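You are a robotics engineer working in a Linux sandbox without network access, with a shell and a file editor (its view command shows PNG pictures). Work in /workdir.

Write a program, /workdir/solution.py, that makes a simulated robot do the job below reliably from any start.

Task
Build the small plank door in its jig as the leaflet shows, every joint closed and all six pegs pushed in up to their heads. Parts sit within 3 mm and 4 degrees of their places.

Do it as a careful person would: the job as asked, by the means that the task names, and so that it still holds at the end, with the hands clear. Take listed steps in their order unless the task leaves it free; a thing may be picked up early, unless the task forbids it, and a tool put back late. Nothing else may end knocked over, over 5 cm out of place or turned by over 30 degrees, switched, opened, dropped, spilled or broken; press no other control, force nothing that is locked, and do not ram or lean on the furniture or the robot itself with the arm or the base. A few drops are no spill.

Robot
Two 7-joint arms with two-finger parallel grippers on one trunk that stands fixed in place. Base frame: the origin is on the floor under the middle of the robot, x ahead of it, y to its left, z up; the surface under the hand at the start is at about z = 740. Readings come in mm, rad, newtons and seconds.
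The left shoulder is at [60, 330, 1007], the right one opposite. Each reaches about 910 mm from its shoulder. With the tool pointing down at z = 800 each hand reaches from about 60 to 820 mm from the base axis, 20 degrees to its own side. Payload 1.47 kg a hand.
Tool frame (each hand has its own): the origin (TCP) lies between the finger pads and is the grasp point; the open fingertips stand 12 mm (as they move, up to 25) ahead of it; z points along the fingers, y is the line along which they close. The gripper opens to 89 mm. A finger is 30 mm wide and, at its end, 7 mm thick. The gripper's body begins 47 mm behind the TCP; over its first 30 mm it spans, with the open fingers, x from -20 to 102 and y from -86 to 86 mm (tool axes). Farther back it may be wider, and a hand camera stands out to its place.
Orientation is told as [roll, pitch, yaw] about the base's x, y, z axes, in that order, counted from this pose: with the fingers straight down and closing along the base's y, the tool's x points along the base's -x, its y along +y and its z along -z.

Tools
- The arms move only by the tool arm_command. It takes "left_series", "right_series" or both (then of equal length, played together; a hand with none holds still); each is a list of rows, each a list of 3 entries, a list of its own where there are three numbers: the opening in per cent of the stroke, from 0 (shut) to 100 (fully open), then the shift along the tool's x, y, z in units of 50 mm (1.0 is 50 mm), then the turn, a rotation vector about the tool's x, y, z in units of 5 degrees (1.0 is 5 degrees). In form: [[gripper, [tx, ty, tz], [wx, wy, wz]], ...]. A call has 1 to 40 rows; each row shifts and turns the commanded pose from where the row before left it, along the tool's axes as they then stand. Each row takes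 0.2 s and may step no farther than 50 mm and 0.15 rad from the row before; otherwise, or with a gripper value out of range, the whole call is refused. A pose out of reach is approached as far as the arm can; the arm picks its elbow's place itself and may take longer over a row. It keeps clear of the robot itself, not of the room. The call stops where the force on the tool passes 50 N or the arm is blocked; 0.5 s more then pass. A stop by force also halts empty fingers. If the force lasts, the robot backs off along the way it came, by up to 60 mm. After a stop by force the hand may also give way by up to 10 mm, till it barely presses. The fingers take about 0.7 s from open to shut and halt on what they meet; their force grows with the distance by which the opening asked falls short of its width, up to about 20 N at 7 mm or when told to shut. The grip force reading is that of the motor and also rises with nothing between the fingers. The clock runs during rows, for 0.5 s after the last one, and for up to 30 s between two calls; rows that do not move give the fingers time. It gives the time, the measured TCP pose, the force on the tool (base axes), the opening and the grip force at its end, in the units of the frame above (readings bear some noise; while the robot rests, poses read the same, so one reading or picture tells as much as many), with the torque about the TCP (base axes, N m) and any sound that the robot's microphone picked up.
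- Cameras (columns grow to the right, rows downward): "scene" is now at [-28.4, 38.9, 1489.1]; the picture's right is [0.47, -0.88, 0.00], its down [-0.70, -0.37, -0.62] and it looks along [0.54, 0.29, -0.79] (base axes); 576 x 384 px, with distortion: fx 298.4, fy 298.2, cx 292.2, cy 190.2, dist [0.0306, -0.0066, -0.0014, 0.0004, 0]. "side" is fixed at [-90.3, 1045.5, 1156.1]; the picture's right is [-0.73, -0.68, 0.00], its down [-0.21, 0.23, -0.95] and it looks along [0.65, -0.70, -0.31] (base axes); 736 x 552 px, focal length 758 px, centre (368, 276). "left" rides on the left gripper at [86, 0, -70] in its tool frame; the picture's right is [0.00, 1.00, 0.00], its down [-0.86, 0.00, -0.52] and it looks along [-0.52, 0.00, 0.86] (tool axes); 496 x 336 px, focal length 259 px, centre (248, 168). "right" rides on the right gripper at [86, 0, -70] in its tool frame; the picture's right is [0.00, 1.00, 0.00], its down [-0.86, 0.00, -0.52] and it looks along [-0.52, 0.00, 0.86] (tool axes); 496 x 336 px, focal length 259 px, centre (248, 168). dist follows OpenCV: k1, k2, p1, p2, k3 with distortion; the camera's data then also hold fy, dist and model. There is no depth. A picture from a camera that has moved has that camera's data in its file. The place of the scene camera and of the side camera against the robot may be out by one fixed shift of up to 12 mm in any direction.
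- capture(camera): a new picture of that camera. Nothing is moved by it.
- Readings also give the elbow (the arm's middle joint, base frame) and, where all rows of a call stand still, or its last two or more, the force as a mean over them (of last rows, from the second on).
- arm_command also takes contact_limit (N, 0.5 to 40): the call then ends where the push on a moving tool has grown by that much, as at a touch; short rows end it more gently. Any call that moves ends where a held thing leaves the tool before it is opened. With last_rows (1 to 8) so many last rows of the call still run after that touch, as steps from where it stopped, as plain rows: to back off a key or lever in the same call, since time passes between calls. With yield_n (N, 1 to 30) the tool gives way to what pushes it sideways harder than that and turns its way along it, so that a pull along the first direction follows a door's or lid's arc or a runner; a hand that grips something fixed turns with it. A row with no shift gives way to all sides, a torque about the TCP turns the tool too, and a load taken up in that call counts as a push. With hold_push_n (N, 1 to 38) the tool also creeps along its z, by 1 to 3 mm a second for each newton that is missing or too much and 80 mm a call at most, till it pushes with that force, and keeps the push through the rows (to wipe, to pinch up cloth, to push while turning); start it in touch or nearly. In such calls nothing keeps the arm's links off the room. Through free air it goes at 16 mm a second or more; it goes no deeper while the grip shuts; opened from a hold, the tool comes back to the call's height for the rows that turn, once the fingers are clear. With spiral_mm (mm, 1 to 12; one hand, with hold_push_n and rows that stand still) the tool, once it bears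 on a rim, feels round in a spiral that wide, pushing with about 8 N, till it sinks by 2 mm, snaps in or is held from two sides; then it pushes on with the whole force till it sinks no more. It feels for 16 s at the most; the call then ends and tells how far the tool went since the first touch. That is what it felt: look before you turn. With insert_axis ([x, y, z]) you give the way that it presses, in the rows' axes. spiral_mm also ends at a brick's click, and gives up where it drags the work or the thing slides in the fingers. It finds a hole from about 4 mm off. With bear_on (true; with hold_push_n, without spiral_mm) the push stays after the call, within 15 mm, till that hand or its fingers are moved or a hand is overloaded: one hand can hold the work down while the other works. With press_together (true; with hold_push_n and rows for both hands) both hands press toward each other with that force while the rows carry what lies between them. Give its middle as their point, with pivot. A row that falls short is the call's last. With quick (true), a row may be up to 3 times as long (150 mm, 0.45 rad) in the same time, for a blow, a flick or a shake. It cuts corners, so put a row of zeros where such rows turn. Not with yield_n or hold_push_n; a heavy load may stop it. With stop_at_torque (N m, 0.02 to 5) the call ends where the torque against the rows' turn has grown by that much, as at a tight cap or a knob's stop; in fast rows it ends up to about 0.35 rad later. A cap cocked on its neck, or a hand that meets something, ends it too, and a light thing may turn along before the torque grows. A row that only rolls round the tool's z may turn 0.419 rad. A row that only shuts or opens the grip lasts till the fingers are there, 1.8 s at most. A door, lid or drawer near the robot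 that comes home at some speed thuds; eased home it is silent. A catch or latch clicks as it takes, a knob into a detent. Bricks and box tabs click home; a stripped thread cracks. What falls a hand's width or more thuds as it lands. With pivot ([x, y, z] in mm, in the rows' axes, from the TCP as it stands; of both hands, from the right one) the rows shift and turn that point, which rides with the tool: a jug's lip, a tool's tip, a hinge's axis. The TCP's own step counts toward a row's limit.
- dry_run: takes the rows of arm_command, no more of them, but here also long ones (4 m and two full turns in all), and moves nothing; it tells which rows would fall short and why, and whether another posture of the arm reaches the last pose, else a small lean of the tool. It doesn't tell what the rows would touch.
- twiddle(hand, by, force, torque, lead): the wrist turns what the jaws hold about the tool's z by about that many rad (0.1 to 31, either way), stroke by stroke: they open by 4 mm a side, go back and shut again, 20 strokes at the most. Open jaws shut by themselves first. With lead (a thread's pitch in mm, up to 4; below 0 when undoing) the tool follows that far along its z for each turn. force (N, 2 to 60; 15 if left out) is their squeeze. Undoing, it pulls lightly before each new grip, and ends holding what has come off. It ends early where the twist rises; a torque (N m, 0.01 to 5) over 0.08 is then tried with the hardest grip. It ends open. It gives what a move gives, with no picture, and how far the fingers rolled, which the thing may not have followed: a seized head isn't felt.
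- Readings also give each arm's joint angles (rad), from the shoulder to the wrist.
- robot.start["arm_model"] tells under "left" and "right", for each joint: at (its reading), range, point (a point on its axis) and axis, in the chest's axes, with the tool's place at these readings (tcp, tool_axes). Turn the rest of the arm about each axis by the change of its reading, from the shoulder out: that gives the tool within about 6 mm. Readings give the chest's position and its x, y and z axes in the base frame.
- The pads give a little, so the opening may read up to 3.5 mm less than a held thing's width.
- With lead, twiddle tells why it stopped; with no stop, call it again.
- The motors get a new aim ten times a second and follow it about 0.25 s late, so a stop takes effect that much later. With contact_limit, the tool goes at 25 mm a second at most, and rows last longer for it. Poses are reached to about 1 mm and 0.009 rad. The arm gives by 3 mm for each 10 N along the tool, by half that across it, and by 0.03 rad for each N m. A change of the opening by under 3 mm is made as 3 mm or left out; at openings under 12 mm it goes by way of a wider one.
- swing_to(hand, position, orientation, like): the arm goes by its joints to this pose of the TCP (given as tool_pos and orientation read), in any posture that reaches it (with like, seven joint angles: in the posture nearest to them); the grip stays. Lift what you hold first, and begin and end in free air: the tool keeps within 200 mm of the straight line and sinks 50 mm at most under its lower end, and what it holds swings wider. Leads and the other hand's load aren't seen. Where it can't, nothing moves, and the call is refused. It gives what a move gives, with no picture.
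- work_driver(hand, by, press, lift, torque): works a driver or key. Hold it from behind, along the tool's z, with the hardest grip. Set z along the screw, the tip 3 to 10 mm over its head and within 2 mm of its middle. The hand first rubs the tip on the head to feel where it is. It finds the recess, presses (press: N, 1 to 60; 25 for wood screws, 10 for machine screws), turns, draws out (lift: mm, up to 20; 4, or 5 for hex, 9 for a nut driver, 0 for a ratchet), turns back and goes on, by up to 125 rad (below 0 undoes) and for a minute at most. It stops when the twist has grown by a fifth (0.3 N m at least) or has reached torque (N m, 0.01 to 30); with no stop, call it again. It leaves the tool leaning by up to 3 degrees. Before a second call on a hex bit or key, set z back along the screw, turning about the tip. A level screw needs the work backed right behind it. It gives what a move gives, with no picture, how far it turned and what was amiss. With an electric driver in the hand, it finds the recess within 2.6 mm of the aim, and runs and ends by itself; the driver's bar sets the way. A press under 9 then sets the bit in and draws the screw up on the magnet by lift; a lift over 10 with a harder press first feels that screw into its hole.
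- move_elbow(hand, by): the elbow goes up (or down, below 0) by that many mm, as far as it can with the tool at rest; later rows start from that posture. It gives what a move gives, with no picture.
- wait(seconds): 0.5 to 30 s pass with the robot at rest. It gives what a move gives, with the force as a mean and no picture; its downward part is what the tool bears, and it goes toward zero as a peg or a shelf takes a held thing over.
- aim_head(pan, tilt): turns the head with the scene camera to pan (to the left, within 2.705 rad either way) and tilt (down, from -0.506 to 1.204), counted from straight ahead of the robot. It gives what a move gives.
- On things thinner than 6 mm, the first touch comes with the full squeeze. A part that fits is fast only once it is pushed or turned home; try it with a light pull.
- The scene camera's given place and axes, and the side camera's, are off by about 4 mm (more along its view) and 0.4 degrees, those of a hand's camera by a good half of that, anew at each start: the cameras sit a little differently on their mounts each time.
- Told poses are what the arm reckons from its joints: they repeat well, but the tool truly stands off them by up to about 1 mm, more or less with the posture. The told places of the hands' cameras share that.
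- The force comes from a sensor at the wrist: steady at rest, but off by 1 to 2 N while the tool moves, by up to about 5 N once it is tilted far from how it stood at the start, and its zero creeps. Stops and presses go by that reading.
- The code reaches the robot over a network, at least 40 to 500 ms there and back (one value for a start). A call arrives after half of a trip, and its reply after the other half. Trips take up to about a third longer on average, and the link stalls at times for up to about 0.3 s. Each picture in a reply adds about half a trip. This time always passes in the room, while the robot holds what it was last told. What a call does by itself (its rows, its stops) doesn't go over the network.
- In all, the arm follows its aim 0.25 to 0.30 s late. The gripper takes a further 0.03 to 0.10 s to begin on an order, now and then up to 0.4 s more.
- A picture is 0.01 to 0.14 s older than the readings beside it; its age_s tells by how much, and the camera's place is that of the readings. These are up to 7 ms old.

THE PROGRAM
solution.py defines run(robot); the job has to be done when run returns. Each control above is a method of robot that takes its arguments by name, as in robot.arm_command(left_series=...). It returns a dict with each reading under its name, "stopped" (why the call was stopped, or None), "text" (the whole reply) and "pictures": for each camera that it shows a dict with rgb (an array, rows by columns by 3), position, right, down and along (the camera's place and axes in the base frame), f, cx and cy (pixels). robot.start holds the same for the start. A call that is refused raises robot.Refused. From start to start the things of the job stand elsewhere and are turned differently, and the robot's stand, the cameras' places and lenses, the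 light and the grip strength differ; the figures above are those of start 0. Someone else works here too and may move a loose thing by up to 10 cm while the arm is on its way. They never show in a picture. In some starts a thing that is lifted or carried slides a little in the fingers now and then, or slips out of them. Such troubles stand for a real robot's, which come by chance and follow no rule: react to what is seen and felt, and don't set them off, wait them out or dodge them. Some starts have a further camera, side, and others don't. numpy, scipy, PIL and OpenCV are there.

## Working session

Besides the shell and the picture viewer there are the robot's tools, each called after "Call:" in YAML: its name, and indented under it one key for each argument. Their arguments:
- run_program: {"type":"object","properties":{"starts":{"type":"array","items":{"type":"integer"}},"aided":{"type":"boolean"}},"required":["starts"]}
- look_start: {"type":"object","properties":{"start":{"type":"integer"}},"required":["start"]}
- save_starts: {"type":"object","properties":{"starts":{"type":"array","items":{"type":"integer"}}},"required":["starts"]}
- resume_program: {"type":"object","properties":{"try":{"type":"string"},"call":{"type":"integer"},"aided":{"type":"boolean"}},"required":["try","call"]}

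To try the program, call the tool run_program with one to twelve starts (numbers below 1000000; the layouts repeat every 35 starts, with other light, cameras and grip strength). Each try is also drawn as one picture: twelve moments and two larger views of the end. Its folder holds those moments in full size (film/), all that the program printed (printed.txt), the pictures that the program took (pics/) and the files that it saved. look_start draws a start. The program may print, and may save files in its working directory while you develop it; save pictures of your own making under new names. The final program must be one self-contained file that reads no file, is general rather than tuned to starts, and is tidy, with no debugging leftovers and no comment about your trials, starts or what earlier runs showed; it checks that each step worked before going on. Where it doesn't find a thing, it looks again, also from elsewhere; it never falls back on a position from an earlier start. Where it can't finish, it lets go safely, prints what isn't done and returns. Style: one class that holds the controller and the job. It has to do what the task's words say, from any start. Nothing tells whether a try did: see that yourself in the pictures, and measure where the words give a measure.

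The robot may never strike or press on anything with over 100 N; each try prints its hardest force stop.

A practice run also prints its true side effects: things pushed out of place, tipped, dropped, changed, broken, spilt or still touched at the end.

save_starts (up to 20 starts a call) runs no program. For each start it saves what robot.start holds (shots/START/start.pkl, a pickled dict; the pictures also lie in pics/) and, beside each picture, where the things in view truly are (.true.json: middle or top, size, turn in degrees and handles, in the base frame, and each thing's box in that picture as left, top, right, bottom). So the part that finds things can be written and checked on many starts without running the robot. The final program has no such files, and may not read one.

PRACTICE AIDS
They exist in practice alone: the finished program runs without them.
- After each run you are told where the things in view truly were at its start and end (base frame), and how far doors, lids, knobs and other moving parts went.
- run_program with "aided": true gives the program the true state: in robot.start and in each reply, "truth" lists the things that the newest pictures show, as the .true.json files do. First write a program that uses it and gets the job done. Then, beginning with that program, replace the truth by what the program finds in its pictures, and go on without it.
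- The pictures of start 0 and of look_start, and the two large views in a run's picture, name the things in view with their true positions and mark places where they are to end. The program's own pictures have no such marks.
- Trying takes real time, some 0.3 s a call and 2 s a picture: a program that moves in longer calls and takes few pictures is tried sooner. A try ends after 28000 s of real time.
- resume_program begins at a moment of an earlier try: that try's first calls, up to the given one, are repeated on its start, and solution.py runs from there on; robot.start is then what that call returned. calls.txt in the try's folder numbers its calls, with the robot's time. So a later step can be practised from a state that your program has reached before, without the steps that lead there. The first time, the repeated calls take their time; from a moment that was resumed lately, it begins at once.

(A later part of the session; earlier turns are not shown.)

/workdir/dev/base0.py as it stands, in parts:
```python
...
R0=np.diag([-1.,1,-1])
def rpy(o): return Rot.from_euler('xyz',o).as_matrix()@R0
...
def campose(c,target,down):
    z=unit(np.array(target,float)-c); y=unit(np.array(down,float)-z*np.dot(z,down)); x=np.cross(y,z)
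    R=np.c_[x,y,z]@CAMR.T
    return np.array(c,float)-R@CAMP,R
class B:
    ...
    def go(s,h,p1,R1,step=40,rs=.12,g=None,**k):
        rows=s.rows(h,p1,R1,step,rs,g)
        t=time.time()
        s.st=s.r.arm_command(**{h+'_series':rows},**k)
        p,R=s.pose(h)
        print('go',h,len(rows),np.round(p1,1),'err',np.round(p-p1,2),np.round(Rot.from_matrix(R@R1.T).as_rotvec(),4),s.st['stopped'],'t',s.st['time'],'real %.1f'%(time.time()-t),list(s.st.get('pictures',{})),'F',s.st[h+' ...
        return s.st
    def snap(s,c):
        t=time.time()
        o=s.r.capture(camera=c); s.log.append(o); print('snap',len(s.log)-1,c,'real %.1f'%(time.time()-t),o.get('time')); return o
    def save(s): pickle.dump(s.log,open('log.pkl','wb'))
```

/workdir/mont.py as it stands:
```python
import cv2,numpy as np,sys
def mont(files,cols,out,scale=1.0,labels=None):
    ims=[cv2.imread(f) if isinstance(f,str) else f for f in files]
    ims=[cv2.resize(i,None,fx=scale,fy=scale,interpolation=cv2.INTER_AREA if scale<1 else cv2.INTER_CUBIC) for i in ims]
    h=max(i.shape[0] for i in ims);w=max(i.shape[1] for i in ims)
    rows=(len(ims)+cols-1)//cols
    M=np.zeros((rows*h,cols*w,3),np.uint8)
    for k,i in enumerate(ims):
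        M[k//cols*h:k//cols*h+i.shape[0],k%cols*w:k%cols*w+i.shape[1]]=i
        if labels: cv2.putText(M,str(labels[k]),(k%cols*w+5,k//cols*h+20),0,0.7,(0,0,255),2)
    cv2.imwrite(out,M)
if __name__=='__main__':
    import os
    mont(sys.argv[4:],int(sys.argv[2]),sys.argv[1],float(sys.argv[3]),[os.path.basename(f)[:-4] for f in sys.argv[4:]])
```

View /workdir/view/a.png

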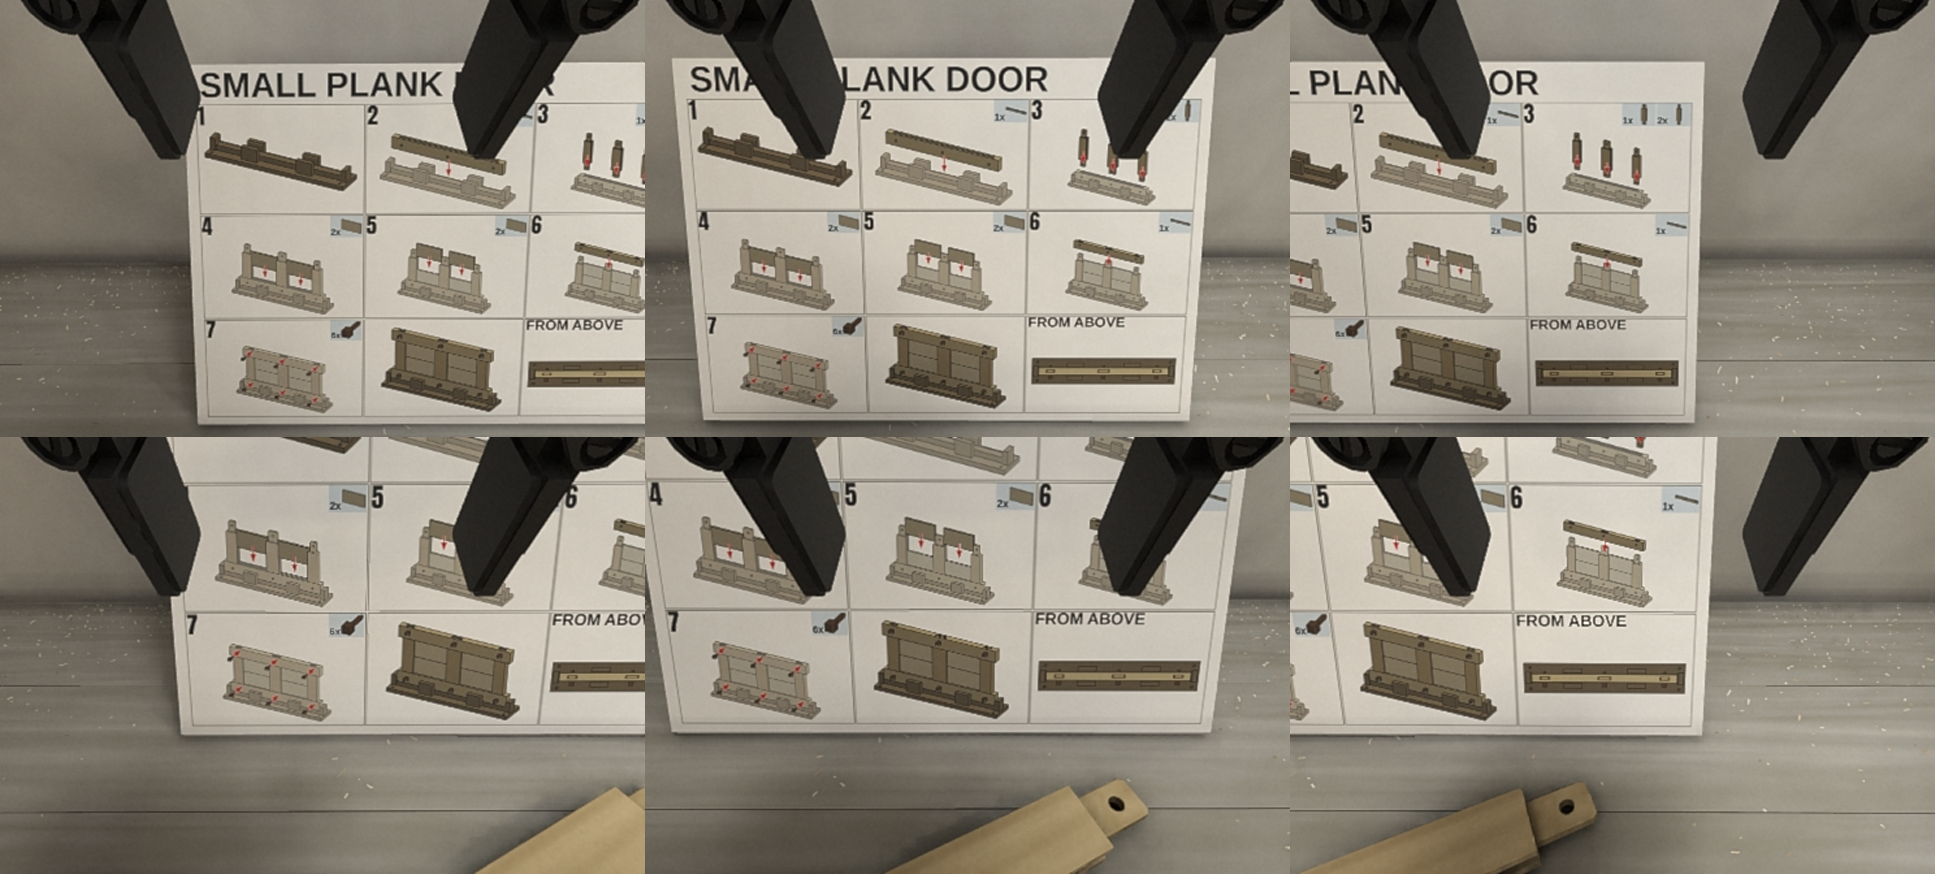

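View /workdir/view/b.png

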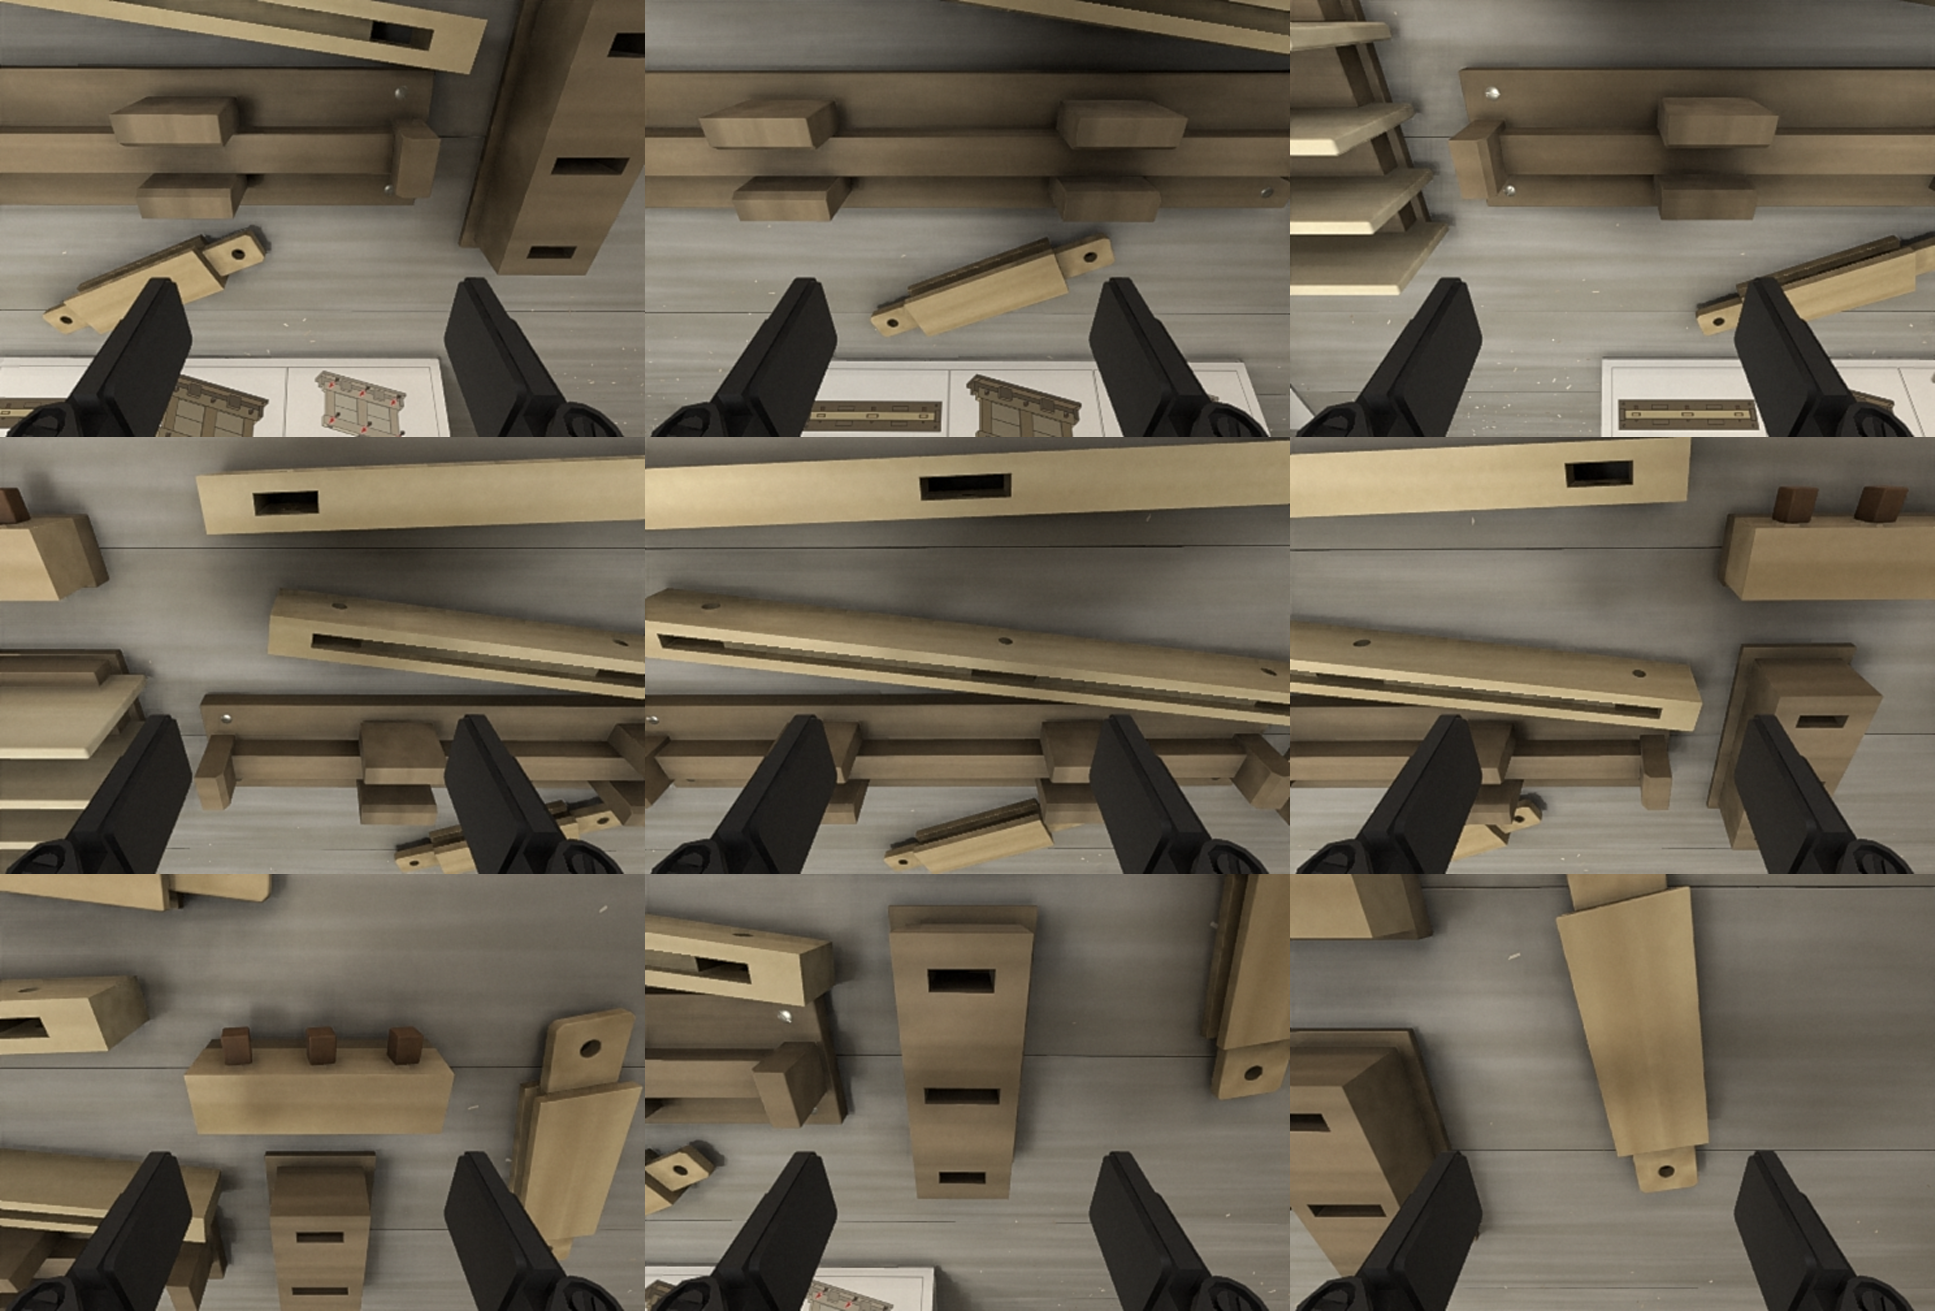

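```bash
cd /workdir; cat > dev/e2.py <<'E'
def run(robot):
    b=B(robot); h='left'
    def J(h): print('   J',b.st[h+'_joint angles'],b.st[h+'_elbow'],[l for l in b.st['text'].split('\n') if not l.startswith(('left_','right_','time','chest','head'))])
    import os; print(os.cpu_count(), os.getcwd())
    t=time.time(); A=np.random.rand(2000000); [np.sin(A) for i in range(10)]; print('cpu',time.time()-t)
    b.go('right',[400,-150,1000],R0)
    b.go(h,[620,590,860],R0);J(h)
    b.go(h,[560,740,830],R0);J(h)
    b.go(h,[560,740,830],R0);J(h)
    # small moves
    P=np.array([400.,690,800])
    for i in range(4): b.go(h,P,R0)
    for i in range(3):
        b.st=robot.arm_command(left_series=[[100,[0,0,0],[0,0,0]]]); print('still',b.st['left_tool_pos'],b.st['left_orientation'],b.st['time'])
    for d in [0.3]*6+[-0.3]*6:
        b.st=robot.arm_command(left_series=[[100,[0,d/50,0],[0,0,0]]]); print('dy',d,b.st['left_tool_pos'],b.st['left_orientation'])
    for g in (100,70,56,45,25,0):
        b.go(h,[400,690,775],R0,g=g)
        b.st=robot.arm_command(left_series=[[g,[0,0,0],[0,0,0]]])
        b.go(h,[400,690,745],R0,step=1.5,contact_limit=3); J(h)
    b.go(h,[400,690,900],R0,g=100)
    b.go(h,[450,250,1000],R0,g=100);J(h)
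    b.go('right',*campose(np.array([450.,-60,1090]),[450,250,1070],[0,0,-1]));J('right')
    for yaw in (0,-1.57):
        b.go(h,[450,250,1000],rpy([0,0,yaw]),g=100);J(h)
        for g in (100,60,30,0):
            b.st=robot.arm_command(left_series=[[g,[0,0,0],[0,0,0]]]); o=b.snap('right'); o['st']=b.st; o=b.snap('side'); o['st']=b.st
            if yaw==0: o=b.snap('left'); o['st']=b.st
    b.save()
E
cat dev/base0.py dev/e2.py > solution.py; (for i in $(seq 1 12); do sleep 5; ps -eo pcpu,rss,args --sort=-pcpu | head -3 | cut -c1-150; done > /tmp/ps.txt 2>&1 &) 
```

```text
(no output)
```

Call:
run_program:
  starts: [1]

```text
start 1: the program ran to its end; ended at 87 s after 74 calls; force stops 0; side effects: none; picture: runs/005_start1/film.png
truly, at the start (base frame, mm): door stile middle [540.0, 323.0, 760.0], turned 82.0 degrees; door stile middle [447.0, 302.0, 760.0], turned -88.0 degrees; end rail middle [374.0, 473.0, 751.0], turned -6.0 degrees; middle rail middle [543.0, 742.0, 751.0], turned -78.0 degrees; end rail middle [738.0, 315.0, 751.0], turned -156.0 degrees; door board middle [562.0, -30.0, 781.0], turned -90.0 degrees; door board middle [602.0, -30.0, 781.0], turned -90.0 degrees; door board middle [642.0, -30.0, 781.0], turned -90.0 degrees; door board middle [682.0, -30.0, 781.0], turned -90.0 degrees; oak peg middle [470.0, 629.0, 767.0], turned -90.0 degrees; oak peg middle [470.0, 591.0, 767.0], turned -90.0 degrees; oak peg middle [470.0, 553.0, 767.0], turned -90.0 degrees; oak peg middle [470.0, 9.0, 767.0], turned -90.0 degrees; oak peg middle [470.0, -29.0, 767.0], turned -90.0 degrees; oak peg middle [470.0, -67.0, 767.0], turned -90.0 degrees; brass lever middle [570.0, -199.0, 759.0], turned -90.0 degrees
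truly, at the end (base frame, mm): door stile middle [540.0, 323.0, 760.0], turned 82.0 degrees; door stile middle [447.0, 302.0, 760.0], turned -88.0 degrees; end rail middle [374.0, 473.0, 751.0], turned -6.0 degrees; middle rail middle [543.0, 742.0, 751.0], turned -78.0 degrees; end rail middle [738.0, 315.0, 751.0], turned -156.0 degrees; door board middle [562.0, -30.0, 781.0], turned -90.0 degrees; door board middle [602.0, -30.0, 781.0], turned -90.0 degrees; door board middle [642.0, -30.0, 781.0], turned -90.0 degrees; door board middle [682.0, -30.0, 781.0], turned -90.0 degrees; oak peg middle [470.0, 629.0, 767.0], turned -90.0 degrees; oak peg middle [470.0, 591.0, 767.0], turned -90.0 degrees; oak peg middle [470.0, 553.0, 767.0], turned -90.0 degrees; oak peg middle [470.0, 9.0, 767.0], turned -90.0 degrees; oak peg middle [470.0, -29.0, 767.0], turned -90.0 degrees; oak peg middle [470.0, -67.0, 767.0], turned -90.0 degrees; brass lever middle [570.0, -199.0, 759.0], turned -90.0 degrees
now lies on the row's line, as far along as the tool got"]
go left 1 [400 690 775] err [ 0.3 -0.5 -0.4] [-0.003 -0.01   0.003] None t 53.4 real 1.4 [] F [0.0, -0.1, -0.2] w 0.0
go left 20 [400 690 745] err [-0.6 -0.3 19.9] [-0.     0.002  0.002] stopped in row 9 (left hand): the force on the tool changed by as much as was asked; the commanded pose now lies on the row's line, as far along as the tool got t 56.8 real 1.8 [] F [0.0, 0.0, -0.1] w 0.0
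   J [-1.281, 0.461, 0.468, 2.135, -0.356, 0.62, 2.581] [132.0, 488.1, 1249.0] ["left joints allow a turn about the tool's z of: [6.109, -1.396]", "stopped in row 9 (left hand): the force on the tool changed by as much as was asked; the commanded pose now lies on the row's line, as far along as the tool got"]
go left 4 [400 690 900] err [-0.4 -0.2 -0.4] [ 0.     0.    -0.003] None t 58.4 real 1.1 [] F [-0.1, -0.2, -0.5] w 88.8
go left 12 [ 450  250 1000] err [-0.3  0.9  1.2] [-0.    -0.005 -0.002] None t 61.5 real 2.4 [] F [0.1, 0.1, 0.2] w 88.8
   J [-0.958, -0.529, 0.974, 2.196, 0.45, 1.286, 2.951] [25.0, 205.1, 1275.0] ["left joints allow a turn about the tool's z of: [6.283, -0.698]"]
go right 20 [ 450.    41.8 1046. ] err [ 0.4  -0.48 -0.19] [-0.0017 -0.0007  0.0036] None t 66.3 real 3.2 [] F [1.1, -0.4, 0.1] w 88.8
   J [0.258, 0.361, 0.072, 2.307, 2.056, 1.838, -2.686] [207.1, -287.1, 1261.9] ["right joints allow a turn about the tool's z of: [5.76, -0.349]"]
go left 1 [ 450  250 1000] err [ 0.  -0.2 -0.2] [ 0.004 -0.    -0.001] None t 67.4 real 0.9 [] F [0.0, 0.0, 0.2] w 88.8
   J [-0.995, -0.55, 1.004, 2.192, 0.469, 1.299, 2.937] [26.9, 198.0, 1271.8] ["left joints allow a turn about the tool's z of: [6.283, -0.698]"]
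snap 0 right real 0.8 None
snap 1 side real 0.9 None
snap 2 left real 0.6 None
snap 3 right real 0.5 None
snap 4 side real 0.9 None
snap 5 left real 0.5 None
snap 6 right real 0.6 None
snap 7 side real 0.9 None
snap 8 left real 0.5 None
snap 9 right real 0.6 None
snap 10 side real 1.0 None
snap 11 left real 0.5 None
go left 14 [ 450  250 1000] err [ 0.3 -0.2  0.2] [0.002 0.    0.003] None t 79.3 real 2.3 [] F [-0.1, 0.2, 0.2] w 88.8
   J [-0.648, -0.367, 0.75, 2.206, 0.262, 1.22, 1.552] [27.2, 260.1, 1293.9] ["left joints allow a turn about the tool's z of: [4.712, -2.269]"]
snap 12 right real 0.5 None
snap 13 side real 0.9 None
snap 14 right real 0.6 None
snap 15 side real 1.0 None
snap 16 right real 0.6 None
snap 17 side real 1.0 None
snap 18 right real 0.7 None
snap 19 side real 1.0 None
```

```bash
cd /workdir; head -48 runs/005_start1/printed.txt | sed 's/stopped in row.*as far along as the tool got/STOP/' | cut -c1-420; tail -6 /tmp/ps.txt; python3 -c "
from mont import *
import pickle
L=pickle.load(open('runs/005_start1/log.pkl','rb'))
g=lambda i:list(L[i]['pictures'].values())[0]['rgb'][...,::-1].copy()
mont([g(i) for i in (0,3,9,12,14,18,5,8,11)],3,'view/a.png',1.2)
"
```

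```text
2 /workdir/runs/005_start1
cpu 0.4692811965942383
go right 5 [ 400 -150 1000] err [-0.2 -0.3 -0.1] [ 0.002 -0.002  0.002] None t 2.3 real 1.0 [] F [0.4, -0.1, 0.1] w 88.8
go left 9 [620 590 860] err [0.4 0.2 0.4] [-0.002 -0.     0.002] None t 4.9 real 1.1 [] F [0.1, -0.2, 0.4] w 88.8
   J [-0.867, 0.682, 0.576, 1.503, -0.4, 1.077, 2.941] [223.1, 479.0, 1207.0] ["left joints allow a turn about the tool's z of: [6.283, -0.175]"]
go left 5 [560 740 830] err [ 0.4 -1.3 -0.1] [-0.003 -0.002 -0.   ] None t 6.7 real 0.8 [] F [0.3, 0.1, -0.1] w 88.8
   J [-1.042, 0.813, 0.518, 1.356, -0.415, 1.082, 2.679] [206.0, 528.0, 1175.0] ["left joints allow a turn about the tool's z of: [5.934, -0.524]"]
go left 1 [560 740 830] err [-0.8  0.9 -0.3] [0.    0.    0.002] None t 7.7 real 0.8 [] F [0.3, 0.0, -0.1] w 88.8
   J [-1.042, 0.813, 0.515, 1.354, -0.417, 1.08, 2.677] [206.0, 528.0, 1175.0] ["left joints allow a turn about the tool's z of: [5.934, -0.524]"]
go left 5 [400. 690. 800.] err [-0.1  1.4  0.9] [ 0.007 -0.003 -0.007] None t 9.4 real 1.1 [] F [0.1, -0.1, 0.2] w 88.8
go left 1 [400. 690. 800.] err [ 0.5 -0.1 -0.4] [-0.     0.007  0.003] None t 10.4 real 0.6 [] F [0.1, 0.4, -0.2] w 88.8
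go left 1 [400. 690. 800.] err [-0.2 -0.9 -0.1] [-0.004 -0.005  0.002] None t 11.3 real 0.5 [] F [-0.2, -0.1, -0.1] w 88.8
go left 1 [400. 690. 800.] err [ 0.1  0.8 -0.1] [ 0.005 -0.002  0.003] None t 12.2 real 0.6 [] F [0.1, 0.2, 0.0] w 88.8
still [400.1, 690.6, 800.0] [0.005, -0.002, 0.003] 13.2
still [400.1, 690.7, 800.0] [0.005, -0.002, 0.003] 14.1
still [400.1, 690.7, 800.0] [0.005, -0.002, 0.003] 15.1
dy 0.3 [400.1, 690.7, 800.0] [0.005, -0.002, 0.003]
dy 0.3 [400.1, 690.7, 800.0] [0.005, -0.002, 0.003]
dy 0.3 [399.4, 691.9, 799.8] [0.005, -0.002, 0.003]
dy 0.3 [399.5, 691.8, 799.8] [0.005, -0.002, 0.003]
dy 0.3 [399.6, 691.8, 799.8] [0.005, -0.002, 0.003]
dy 0.3 [399.6, 691.7, 799.8] [0.005, -0.002, 0.003]
dy -0.3 [399.5, 691.8, 799.8] [0.005, -0.002, 0.003]
dy -0.3 [399.6, 691.7, 799.8] [0.005, -0.002, 0.003]
dy -0.3 [399.6, 691.7, 799.8] [0.005, -0.002, 0.003]
dy -0.3 [399.5, 691.8, 799.8] [0.005, -0.002, 0.003]
dy -0.3 [400.1, 690.5, 799.9] [0.005, -0.002, 0.003]
dy -0.3 [400.0, 690.7, 799.9] [0.005, -0.002, 0.003]
go left 1 [400 690 775] err [ 0.1 -0.2 -0.2] [-0.002  0.003 -0.005] None t 27.6 real 0.8 [] F [0.0, 0.3, 0.0] w 88.8
go left 20 [400 690 745] err [-0.2 -0.5  7.9] [ 0.     0.003 -0.005] STOP t 32.8 real 2.9 [] F [0.1, -0.3, 0.9] w 88.8
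   J [-1.314, 0.504, 0.499, 2.128, -0.419, 0.607, 2.62] [130.0, 498.9, 1241.0] ["left joints allow a turn about the tool's z of: [6.109, -1.396]", "STOP"]
go left 1 [400 690 775] err [-0.4 -0.2 -0.5] [-0.     0.004  0.003] None t 33.7 real 0.7 [] F [0.0, 0.0, 0.1] w 62.0
go left 20 [400 690 745] err [ 0.2  0.8 16.4] [-0.     0.002  0.003] STOP t 37.7 real 1.9 [] F [0.3, -0.2, 0.3] w 62.0
   J [-1.309, 0.482, 0.496, 2.126, -0.391, 0.621, 2.608] [130.1, 494.0, 1245.2] ["left joints allow a turn about the tool's z of: [6.109, -1.396]", "STOP"]
go left 1 [400 690 775] err [-0.7 -1.  -0.6] [ 0.003 -0.005 -0.003] None t 38.6 real 0.6 [] F [0.1, -0.1, -0.1] w 50.0
go left 20 [400 690 745] err [-0.3 -0.4 18.8] [ 0.003 -0.005 -0.003] STOP t 42.1 real 2.1 [] F [0.3, -0.1, 0.5] w 50.0
   J [-1.309, 0.468, 0.494, 2.14, -0.379, 0.611, 2.59] [128.8, 491.0, 1248.0] ["left joints allow a turn about the tool's z of: [6.109, -1.396]", "STOP"]
go left 1 [400 690 775] err [-0.2  0.1 -0.3] [-0.007 -0.002  0.004] None t 43.6 real 1.2 [] F [0.1, -0.2, -0.2] w 40.0
go left 20 [400 690 745] err [-0.3  0.4 20. ] [-0.     0.004  0.005] STOP t 47.1 real 1.9 [] F [-0.3, -0.1, 0.5] w 40.0
   J [-1.297, 0.468, 0.483, 2.129, -0.37, 0.627, 2.592] [131.0, 491.0, 1248.1] ["left joints allow a turn about the tool's z of: [6.109, -1.396]", "STOP"]
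go left 1 [400 690 775] err [ 0.5 -0.6 -0.1] [ 0.     0.003 -0.003] None t 48.6 real 0.9 [] F [-0.1, 0.0, 0.0] w 22.0
go left 20 [400 690 745] err [ 0.5 -0.3 21. ] [ 0.     0.003 -0.003] STOP t 51.9 real 1.5 [] F [-0.2, -0.3, 0.7] w 22.0
   J [-1.29, 0.464, 0.478, 2.129, -0.361, 0.628, 2.581] [131.0, 489.0, 1247.8] ["left joints allow a turn about the tool's z of: [6.109, -1.396]", "STOP"]
go left 1 [400 690 775] err [ 0.3 -0.5 -0.4] [-0.003 -0.01   0.003] None t 53.4 real 1.4 [] F [0.0, -0.1, -0.2] w 0.0
go left 20 [400 690 745] err [-0.6 -0.3 19.9] [-0.     0.002  0.002] STOP t 56.8 real 1.8 [] F [0.0, 0.0, -0.1] w 0.0
   J [-1.281, 0.461, 0.468, 2.135, -0.356, 0.62, 2.581] [132.0, 488.1, 1249.0] ["left joints allow a turn about the tool's z of: [6.109, -1.396]", "STOP"]
go left 4 [400 690 900] err [-0.4 -0.2 -0.4] [ 0.     0.    -0.003] None t 58.4 real 1.1 [] F [-0.1, -0.2, -0.5] w 88.8
go left 12 [ 450  250 1000] err [-0.3  0.9  1.2] [-0.    -0.005 -0.002] None t 61.5 real 2.4 [] F [0.1, 0.1, 0.2] w 88.8
%CPU   RSS COMMAND
%CPU   RSS COMMAND
```

View /workdir/view/a.png

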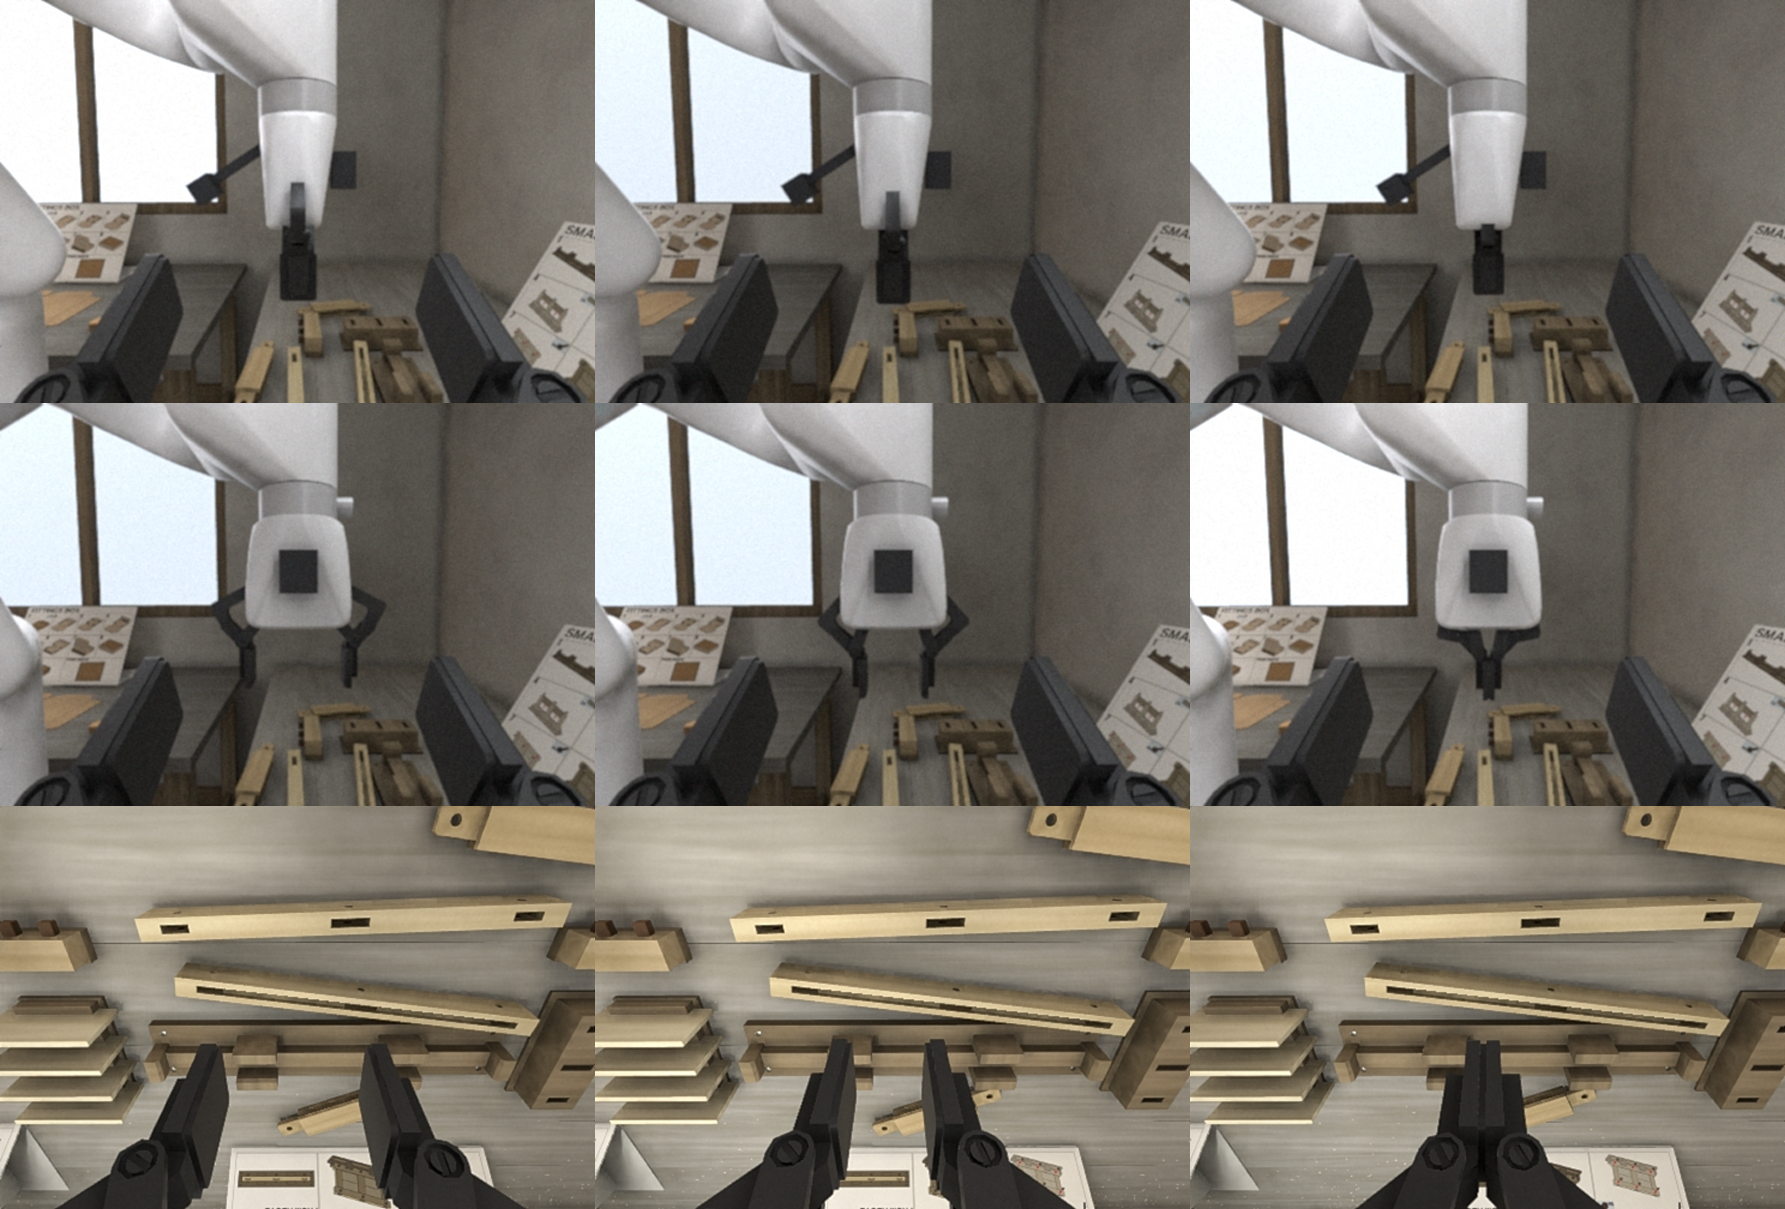

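```bash
cd /workdir; cat > dev/e3.py <<'E'
def run(robot):
    b=B(robot); h='left'
    b.go('right',[300,-300,1050],rpy([0,0,-1]))
    rec=[]
    b.go(h,[640,330,950],R0)
    for row in [([-.3/50,0,0],[0,0,0])]*14+[([.3/50,0,0],[0,0,0])]*14+[([0,.3/50,0],[0,0,0])]*14+[([0,-.3/50,0],[0,0,0])]*14+[([0,0,0],[0,0,.0115])]*14+[([0,0,0],[0,0,-.0115])]*14:
        b.st=o=robot.arm_command(left_series=[[100,*row]]); rec.append(o['left_tool_pos']+o['left_orientation']+o['left_joint angles'])
    np.save('rec.npy',rec)
    def v(c,t,down):
        b.go(h,*campose(np.array(c,float),t,down)); b.st=robot.arm_command(left_series=[[b.g[h],[0,0,0],[0,0,0]]]); o=b.snap(h); o['st']=b.st; o.pop('truth',0)
    X=[1,0,0]
    for y in (600,450,300,150,0):
        v((640,y,1020),(640,y,740),X)
    for y in (-30,150,330,500,600):
        v((480,y,980),(640,y,760),X)
    v((360,591,900),(470,591,767),X)
    v((480,591,900),(480,591,767),X)
    v((530,742,900),(530,742,750),X)
    v((360,473,900),(360,473,750),X)
    v((360,540,880),(360,540,750),X)
    Y=[0,-1,0]
    v((374,660,880),(374,500,750),Y)
    v((480,720,890),(480,600,760),Y)
    v((640,760,900),(640,600,770),Y)
    v((640,600,920),(640,450,770),Y)
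    v((640,410,920),(640,400,770),Y)
    v((640,250,930),(640,150,770),Y)
    v((640,130,960),(640,0,770),Y)
    v((520,480,900),(520,480,770),Y)
    v((447,320,900),(447,320,770),Y)
    # peg
    Rp=rpy([0,-0.6,0])
    z=Rp[:,2]; P=np.array([457.,591,767])-z*19
    b.go(h,P+[0,0,150],Rp,g=30); b.go(h,P-z*30,Rp); b.go(h,P,Rp,step=10); o=b.snap(h); o['st']=b.st
    b.g[h]=0; b.st=robot.arm_command(left_series=[[0,[0,0,0],[0,0,0]]]); o=b.snap(h); o['st']=b.st
    for i in range(1,5): b.go(h,P-[10*i,0,0],Rp,step=5)
    o=b.snap(h); o['st']=b.st
    b.go(h,P+[-40,0,150],Rp); 
    b.go(h,[450,100,1000],Rp); o=b.snap(h); o['st']=b.st
    b.go('right',*campose(np.array([480.,-150,1000]),[480,100,985],[0,0,-1]))
    b.go('right',*campose(np.array([480.,20,1000]),[480,100,960],[0,0,-1]));o=b.snap('right'); o['st']=b.st
    b.save()
E
cat dev/base0.py dev/e3.py > solution.py; sed -i 's/^    b.save()/    b.save(); print(" "*2600)/' solution.py
```

```text
(no output)
```

Call:
run_program:
  starts: [1]

```text
start 1: the program ran to its end; ended at 193 s after 175 calls; force stops 5, the hardest at 72 N; side effects: none; picture: runs/006_start1/film.png
truly, at the start (base frame, mm): door stile middle [540.0, 323.0, 760.0], turned 82.0 degrees; door stile middle [447.0, 302.0, 760.0], turned -88.0 degrees; end rail middle [374.0, 473.0, 751.0], turned -6.0 degrees; middle rail middle [543.0, 742.0, 751.0], turned -78.0 degrees; end rail middle [738.0, 315.0, 751.0], turned -156.0 degrees; door board middle [562.0, -30.0, 781.0], turned -90.0 degrees; door board middle [602.0, -30.0, 781.0], turned -90.0 degrees; door board middle [642.0, -30.0, 781.0], turned -90.0 degrees; door board middle [682.0, -30.0, 781.0], turned -90.0 degrees; oak peg middle [470.0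, 629.0, 767.0], turned -90.0 degrees; oak peg middle [470.0, 591.0, 767.0], turned -90.0 degrees; oak peg middle [470.0, 553.0, 767.0], turned -90.0 degrees; oak peg middle [470.0, 9.0, 767.0], turned -90.0 degrees; oak peg middle [470.0, -29.0, 767.0], turned -90.0 degrees; oak peg middle [470.0, -67.0, 767.0], turned -90.0 degrees; brass lever middle [570.0, -199.0, 759.0], turned -90.0 degrees
truly, at the end (base frame, mm): door stile middle [458.0, 311.0, 760.0], turned 90.0 degrees; door stile middle [426.0, 300.0, 751.0], turned -90.0 degrees; end rail middle [373.0, 473.0, 751.0], turned -6.0 degrees; middle rail middle [543.0, 742.0, 751.0], turned -78.0 degrees; end rail middle [738.0, 315.0, 751.0], turned -156.0 degrees; door board middle [562.0, -30.0, 781.0], turned -90.0 degrees; door board middle [602.0, -30.0, 781.0], turned -90.0 degrees; door board middle [642.0, -30.0, 781.0], turned -90.0 degrees; door board middle [682.0, -30.0, 781.0], turned -90.0 degrees; oak peg middle [470.0, 629.0, 767.0], turned -90.0 degrees; oak peg middle [469.0, 590.0, 767.0], turned -92.0 degrees; oak peg middle [470.0, 553.0, 767.0], turned -90.0 degrees; oak peg middle [470.0, 9.0, 767.0], turned -90.0 degrees; oak peg middle [470.0, -29.0, 767.0], turned -90.0 degrees; oak peg middle [470.0, -67.0, 767.0], turned -90.0 degrees; brass lever middle [570.0, -199.0, 759.0], turned -90.0 degrees
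```

```bash
cd /workdir; grep -v ^snap runs/006_start1/printed.txt | sed 's/; the commanded pose now lies on the row.s line, as far along as the tool got//; s/ t [0-9.]* real.*F/ F/' | cut -c1-250; python3 -c "
import numpy as np
np.set_printoptions(linewidth=200,suppress=True)
r=np.load('runs/006_start1/rec.npy'); d=r-r[0]
for i in range(84):
    if i==0 or np.abs(r[i,6:]-r[i-1,6:]).max()>0: print(i,d[i,:3].round(1),(r[i,3:6]*1000).round().astype(int),(d[i,6:]*1000).round().astype(int))
"; python3 -c "import matplotlib; print(matplotlib.__version__)"
```

```text
go right 9 [ 300 -300 1050] err [0.4 0.4 0.2] [-0.0022  0.0034 -0.004 ] None F [0.0, 0.0, 0.2] w 88.8
go left 9 [640 330 950] err [ 0.3 -0.5 -0.8] [-0.002  0.002  0.   ] None F [0.3, 0.4, -0.6] w 88.8
go left 7 [677.4 600.  915.6] err [ -15.76 -113.5    14.8 ] [ 0.0015 -0.2299 -0.0038] None F [-0.4, -0.3, 0.6] w 88.8
go left 2 [677.4 450.  915.6] err [-15.76  36.5   14.5 ] [ 0.0015 -0.2299 -0.0038] None F [-0.3, -0.3, 0.1] w 88.8
go left 5 [677.4 300.  915.6] err [-15.76 166.4   12.3 ] [ 0.0014 -0.2109 -0.0048] None F [0.2, 0.1, 0.3] w 88.8
go left 8 [677.4 150.  915.6] err [-15.46 267.8    9.6 ] [-0.002  -0.1789 -0.0011] None F [0.0, 0.1, 0.1] w 88.8
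go left 11 [677.4   0.  915.6] err [-15.46 360.4    7.9 ] [ 0.0066 -0.1579  0.0008] None F [-0.3, -0.3, 0.1] w 88.8
go left 11 [571.6 -30.  917.5] err [ 5.98 35.4   1.16] [-0.0019  0.0409 -0.0061] None F [0.0, 0.1, 0.0] w 88.8
go left 4 [571.6 150.  917.5] err [-0.22  0.2   0.36] [-0.002   0.0049 -0.0042] None F [-0.4, -0.1, 0.2] w 88.8
go left 5 [571.6 330.  917.5] err [-0.02  0.2  -0.94] [-0.007  -0.0071 -0.0056] None F [-0.2, -0.2, -0.1] w 88.8
go left 5 [571.6 500.  917.5] err [-0.22  0.2   0.76] [ 0.      0.0049 -0.002 ] None F [0.4, -0.2, -0.4] w 88.8
go left 3 [571.6 600.  917.5] err [ 0.08 -0.6   0.06] [ 0.      0.0049 -0.001 ] None F [0.1, 0.4, 0.1] w 88.8
go left 4 [455.3 591.  843.4] err [ 0.17 -0.8  -0.56] [-0.002  -0.0029 -0.0023] None F [-0.1, 0.0, 0.3] w 88.8
go left 6 [517.4 591.  795.6] err [-0.26  0.6   0.4 ] [-0.0043  0.0011  0.0026] None F [-0.2, 0.3, -0.3] w 88.8
go left 4 [567.4 742.  795.6] err [-30.26 -85.8   -0.9 ] [-0.0254  0.0153 -0.0053] stopped in row 3 (left hand): the force on the tool passed its limit at 50 N (the readings are from after the stop); the commanded pose is now the measured one F [-1.8
go left 6 [397.4 473.  795.6] err [ 98.04 130.6   -1.1 ] [-0.0188 -0.0018  0.0024] stopped in row 4 (left hand): the force on the tool passed its limit at 50 N (the readings are from after the stop); the commanded pose is now the measured one F [-1.9
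go left 3 [397.4 540.  775.6] err [97.04 60.1  20.  ] [-0.01   -0.0398 -0.0175] stopped in row 2 (left hand): the force on the tool passed its limit at 72 N (the readings are from after the stop); the commanded pose is now the measured one F [0.4, -0
go left 15 [374.  555.4 843.2] err [ 0.2  -0.41  0.44] [ 0.0006 -0.0038 -0.0019] None F [0.1, 0.2, -0.2] w 88.8
go left 4 [480.  621.7 838.6] err [ 0.2  -0.13 -0.23] [-0.0045  0.0068  0.0024] None F [0.1, 0.3, -0.3] w 88.8
go left 5 [640.  655.4 863.2] err [ 1.   -0.31 -0.06] [ 0.0006 -0.     -0.0052] None F [-0.3, 0.2, -0.4] w 88.8
go left 4 [640.  499.8 872.6] err [-0.7   1.24 -0.5 ] [ 0.0005 -0.0029  0.0015] None F [0.0, 0.0, -0.2] w 88.8
go left 6 [640.  365.8 818.3] err [-0.1   1.33  0.39] [ 0.0097 -0.0044  0.0045] None F [0.0, -0.1, -0.1] w 88.8
go left 6 [640.  163.  861.3] err [-1.2  -0.68  0.93] [ 0.0027  0.005  -0.0013] None F [0.0, -0.2, -0.5] w 88.8
go left 4 [640.   40.2 894.9] err [ 0.   -0.51  0.36] [ 0.0001 -0.002  -0.0021] None F [-0.3, -0.2, -0.1] w 88.8
go left 11 [520.  442.6 795.6] err [-0.1  -1.04 -1.4 ] [-0.0049 -0.0026 -0.0027] None F [-0.2, -0.6, -0.1] w 88.8
go left 5 [447.  282.6 795.6] err [0.1  0.26 0.1 ] [-0.0009 -0.0043  0.0012] None F [-0.3, 0.3, 0.2] w 88.8
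go left 16 [446.3 591.  932.7] err [0.93 0.2  1.02] [ 0.     0.003 -0.004] None F [0.2, -0.3, -1.2] w 27.2
go left 4 [429.3 591.  807.4] err [ 0.27  0.1  -0.94] [0.    0.001 0.   ] None F [-0.3, 0.9, 0.4] w 27.2
go left 3 [446.3 591.  782.7] err [-8.27  1.2  12.42] [-0.0024 -0.019   0.0013] None F [-20.0, -10.4, 27.7] w 29.2
go left 3 [436.3 591.  782.7] err [-0.27  4.4  11.32] [ 0.0114 -0.02    0.004 ] None F [-5.5, 2.8, 24.9] w 0.0
go left 4 [426.3 591.  782.7] err [2.23 4.5  6.42] [ 0.0074 -0.021   0.0122] stopped in row 4 (left hand): the force on the tool passed its limit at 50 N (the readings are from after the stop); the commanded pose is now the measured one F [-2.5, -0.3
go left 3 [416.3 591.  782.7] err [ 1.83 -0.3  -0.28] [-0.0017  0.002  -0.0011] stopped in row 3 (left hand): the held thing left the tool; the commanded pose is now the measured one F [0.2, 0.3, -0.5] w 0.0
go left 3 [406.3 591.  782.7] err [ 0.53 -0.4   0.42] [-0.0017  0.002  -0.0011] None F [0.2, 0.1, -0.3] w 0.0
go left 4 [406.3 591.  932.7] err [-1.67 -0.3  -0.28] [0.0017 0.001  0.0011] None F [0.2, 0.4, -0.1] w 0.0
go left 13 [ 450  100 1000] err [ 0.9  1.1 -0.1] [0.0017 0.003  0.0011] None F [0.1, 0.4, -0.4] w 0.0
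go right 18 [480.  -48.  956.4] err [-1.5   0.22  0.15] [-0.0002 -0.0002  0.0006] None F [0.1, -0.8, 0.9] w 88.8
go right 4 [480.   96.7 919.9] err [ 0.1  -1.27  0.61] [-0.0015 -0.0029 -0.0003] None F [0.4, -0.6, 0.9] w 88.8
                                                                                                                                                                                                                                                          
0 [0. 0. 0.] [-2  0  0] [0 0 0 0 0 0 0]
1 [1.1 0.5 0.1] [-2  0  0] [-2  3  0 -5  1  2 -2]
2 [1.  0.4 0.1] [-2  0  0] [ 0  3  0 -5  1  2 -2]
4 [ 2.2 -0.1 -0.3] [-2  0  0] [ -2   8   0 -12   1   4  -2]
5 [ 2.2 -0.1  0. ] [-2  0  0] [ -2   7   0 -12   1   4  -2]
8 [3.1 0.6 0. ] [-2  0  0] [ -3  10   0 -16   3   6  -3]
12 [ 4.6  0.  -0.1] [-2  0  0] [ -3  15   2 -25   5   7  -2]
13 [4.5 0.  0. ] [-2  0  0] [ -3  15   2 -23   5   7  -2]
16 [ 3.5 -0.4  0.1] [-2  0  0] [ -2  12   2 -18   3   6  -2]
17 [ 3.1  0.4 -0.2] [-2  0  0] [ -2  10   0 -16   3   6  -3]
20 [ 2.2 -0.2  0.2] [-2 -2  0] [  0   7   0 -11   1   4  -2]
21 [ 2.2 -0.1  0. ] [-2  0  0] [ -2   7   0 -11   1   4  -2]
24 [0.8 0.5 0. ] [-2 -2  0] [ 0  1  0 -4  1  0 -2]
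25 [ 0.8  0.5 -0.1] [-2  0  0] [ 0  3  0 -4  1  0 -2]
27 [ 0.  -0.2 -0.3] [-2  0  0] [ 2 -2  0  2  0 -1 -2]
28 [ 0.1 -0.1 -0.3] [-2  0  0] [ 2  0  0  0  0  0 -2]
29 [0.6 1.5 0. ] [-2  0  0] [-2  1 -2 -2  1  0 -3]
33 [ 0.1  2.4 -0.1] [-2  0  0] [-2  0 -2  0  1 -1 -5]
34 [ 0.1  2.3 -0.1] [-2  0  0] [-2  0 -2  0  1  0 -5]
37 [ 0.5  3.7 -0.1] [-2  0  0] [-5  1 -2 -2  1  0 -9]
38 [ 0.4  3.5 -0.1] [-2  0  0] [-3  1 -2 -2  1  0 -9]
41 [ 0.   4.6 -0.2] [-2  0  0] [ -5   0  -4   0   1   0 -10]
42 [ 0.1  4.5 -0.2] [-2  0  0] [-5  0 -4  0  1  0 -9]
43 [ 0.5  3.6 -0.1] [-2  0  0] [-3  1 -2 -2  1  0 -9]
46 [ 0.   2.2 -0.2] [-2  0  0] [-2  0 -2  0  1 -1 -5]
47 [ 0.   2.3 -0.2] [-2  0  0] [-2  0 -2  0  1  0 -5]
50 [ 0.6  1.6 -0.1] [-2  0  0] [-2  1 -2 -2  1  0 -3]
54 [-0.1  0.2 -0.1] [-2  0  0] [ 2 -2  0  2  0 -1 -2]
55 [ 0.   0.3 -0.1] [-2  0  0] [ 2  0 -2  2  0  0 -2]
60 [-0.1  0.3 -0.1] [-2  0 -9] [  0  -2   0   2   0  -1 -10]
62 [-0.1  0.3 -0.1] [-2  0 -9] [  0  -2   0   2   0   0 -10]
63 [0.  0.3 0. ] [-2  0 -9] [  0  -2   0   2   0  -1 -10]
64 [-0.1  0.3 -0.1] [-2  0 -9] [  0  -2   0   2   0   0 -10]
65 [ 0.   0.3 -0.1] [-2  0 -9] [  0  -2   0   2   0  -1 -10]
66 [-0.1  0.3 -0.1] [-2  0 -9] [  0  -2   0   2   0   0 -10]
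67 [ 0.   0.3 -0.1] [-2  0 -9] [  0  -2   0   2   0  -1 -10]
68 [-0.1  0.4 -0.1] [ -2   0 -18] [ -2  -2   2   2   0  -1 -19]
69 [-0.1  0.4 -0.1] [ -2   0 -18] [ -2  -2   2   2   0  -1 -17]
73 [-0.1  0.4  0. ] [-2  0 -7] [ 0 -2  0  2  0  0 -9]
74 [-0.1  0.4 -0.1] [-2  0 -9] [  0  -2   0   2   0   0 -10]
81 [-0.1  0.4  0. ] [-2  0  0] [ 2 -2 -2  2  1  0 -2]
82 [-0.1  0.4  0. ] [-2  0  0] [ 2  0 -2  2  1  0 -2]
83 [-0.1  0.4  0. ] [-2  0  0] [ 2 -2 -2  2  1  0 -2]Traceback (most recent call last):
  File "<string>", line 1, in <module>
    import matplotlib; print(matplotlib.__version__)
    ^^^^^^^^^^^^^^^^^
ModuleNotFoundError: No module named 'matplotlib'
```

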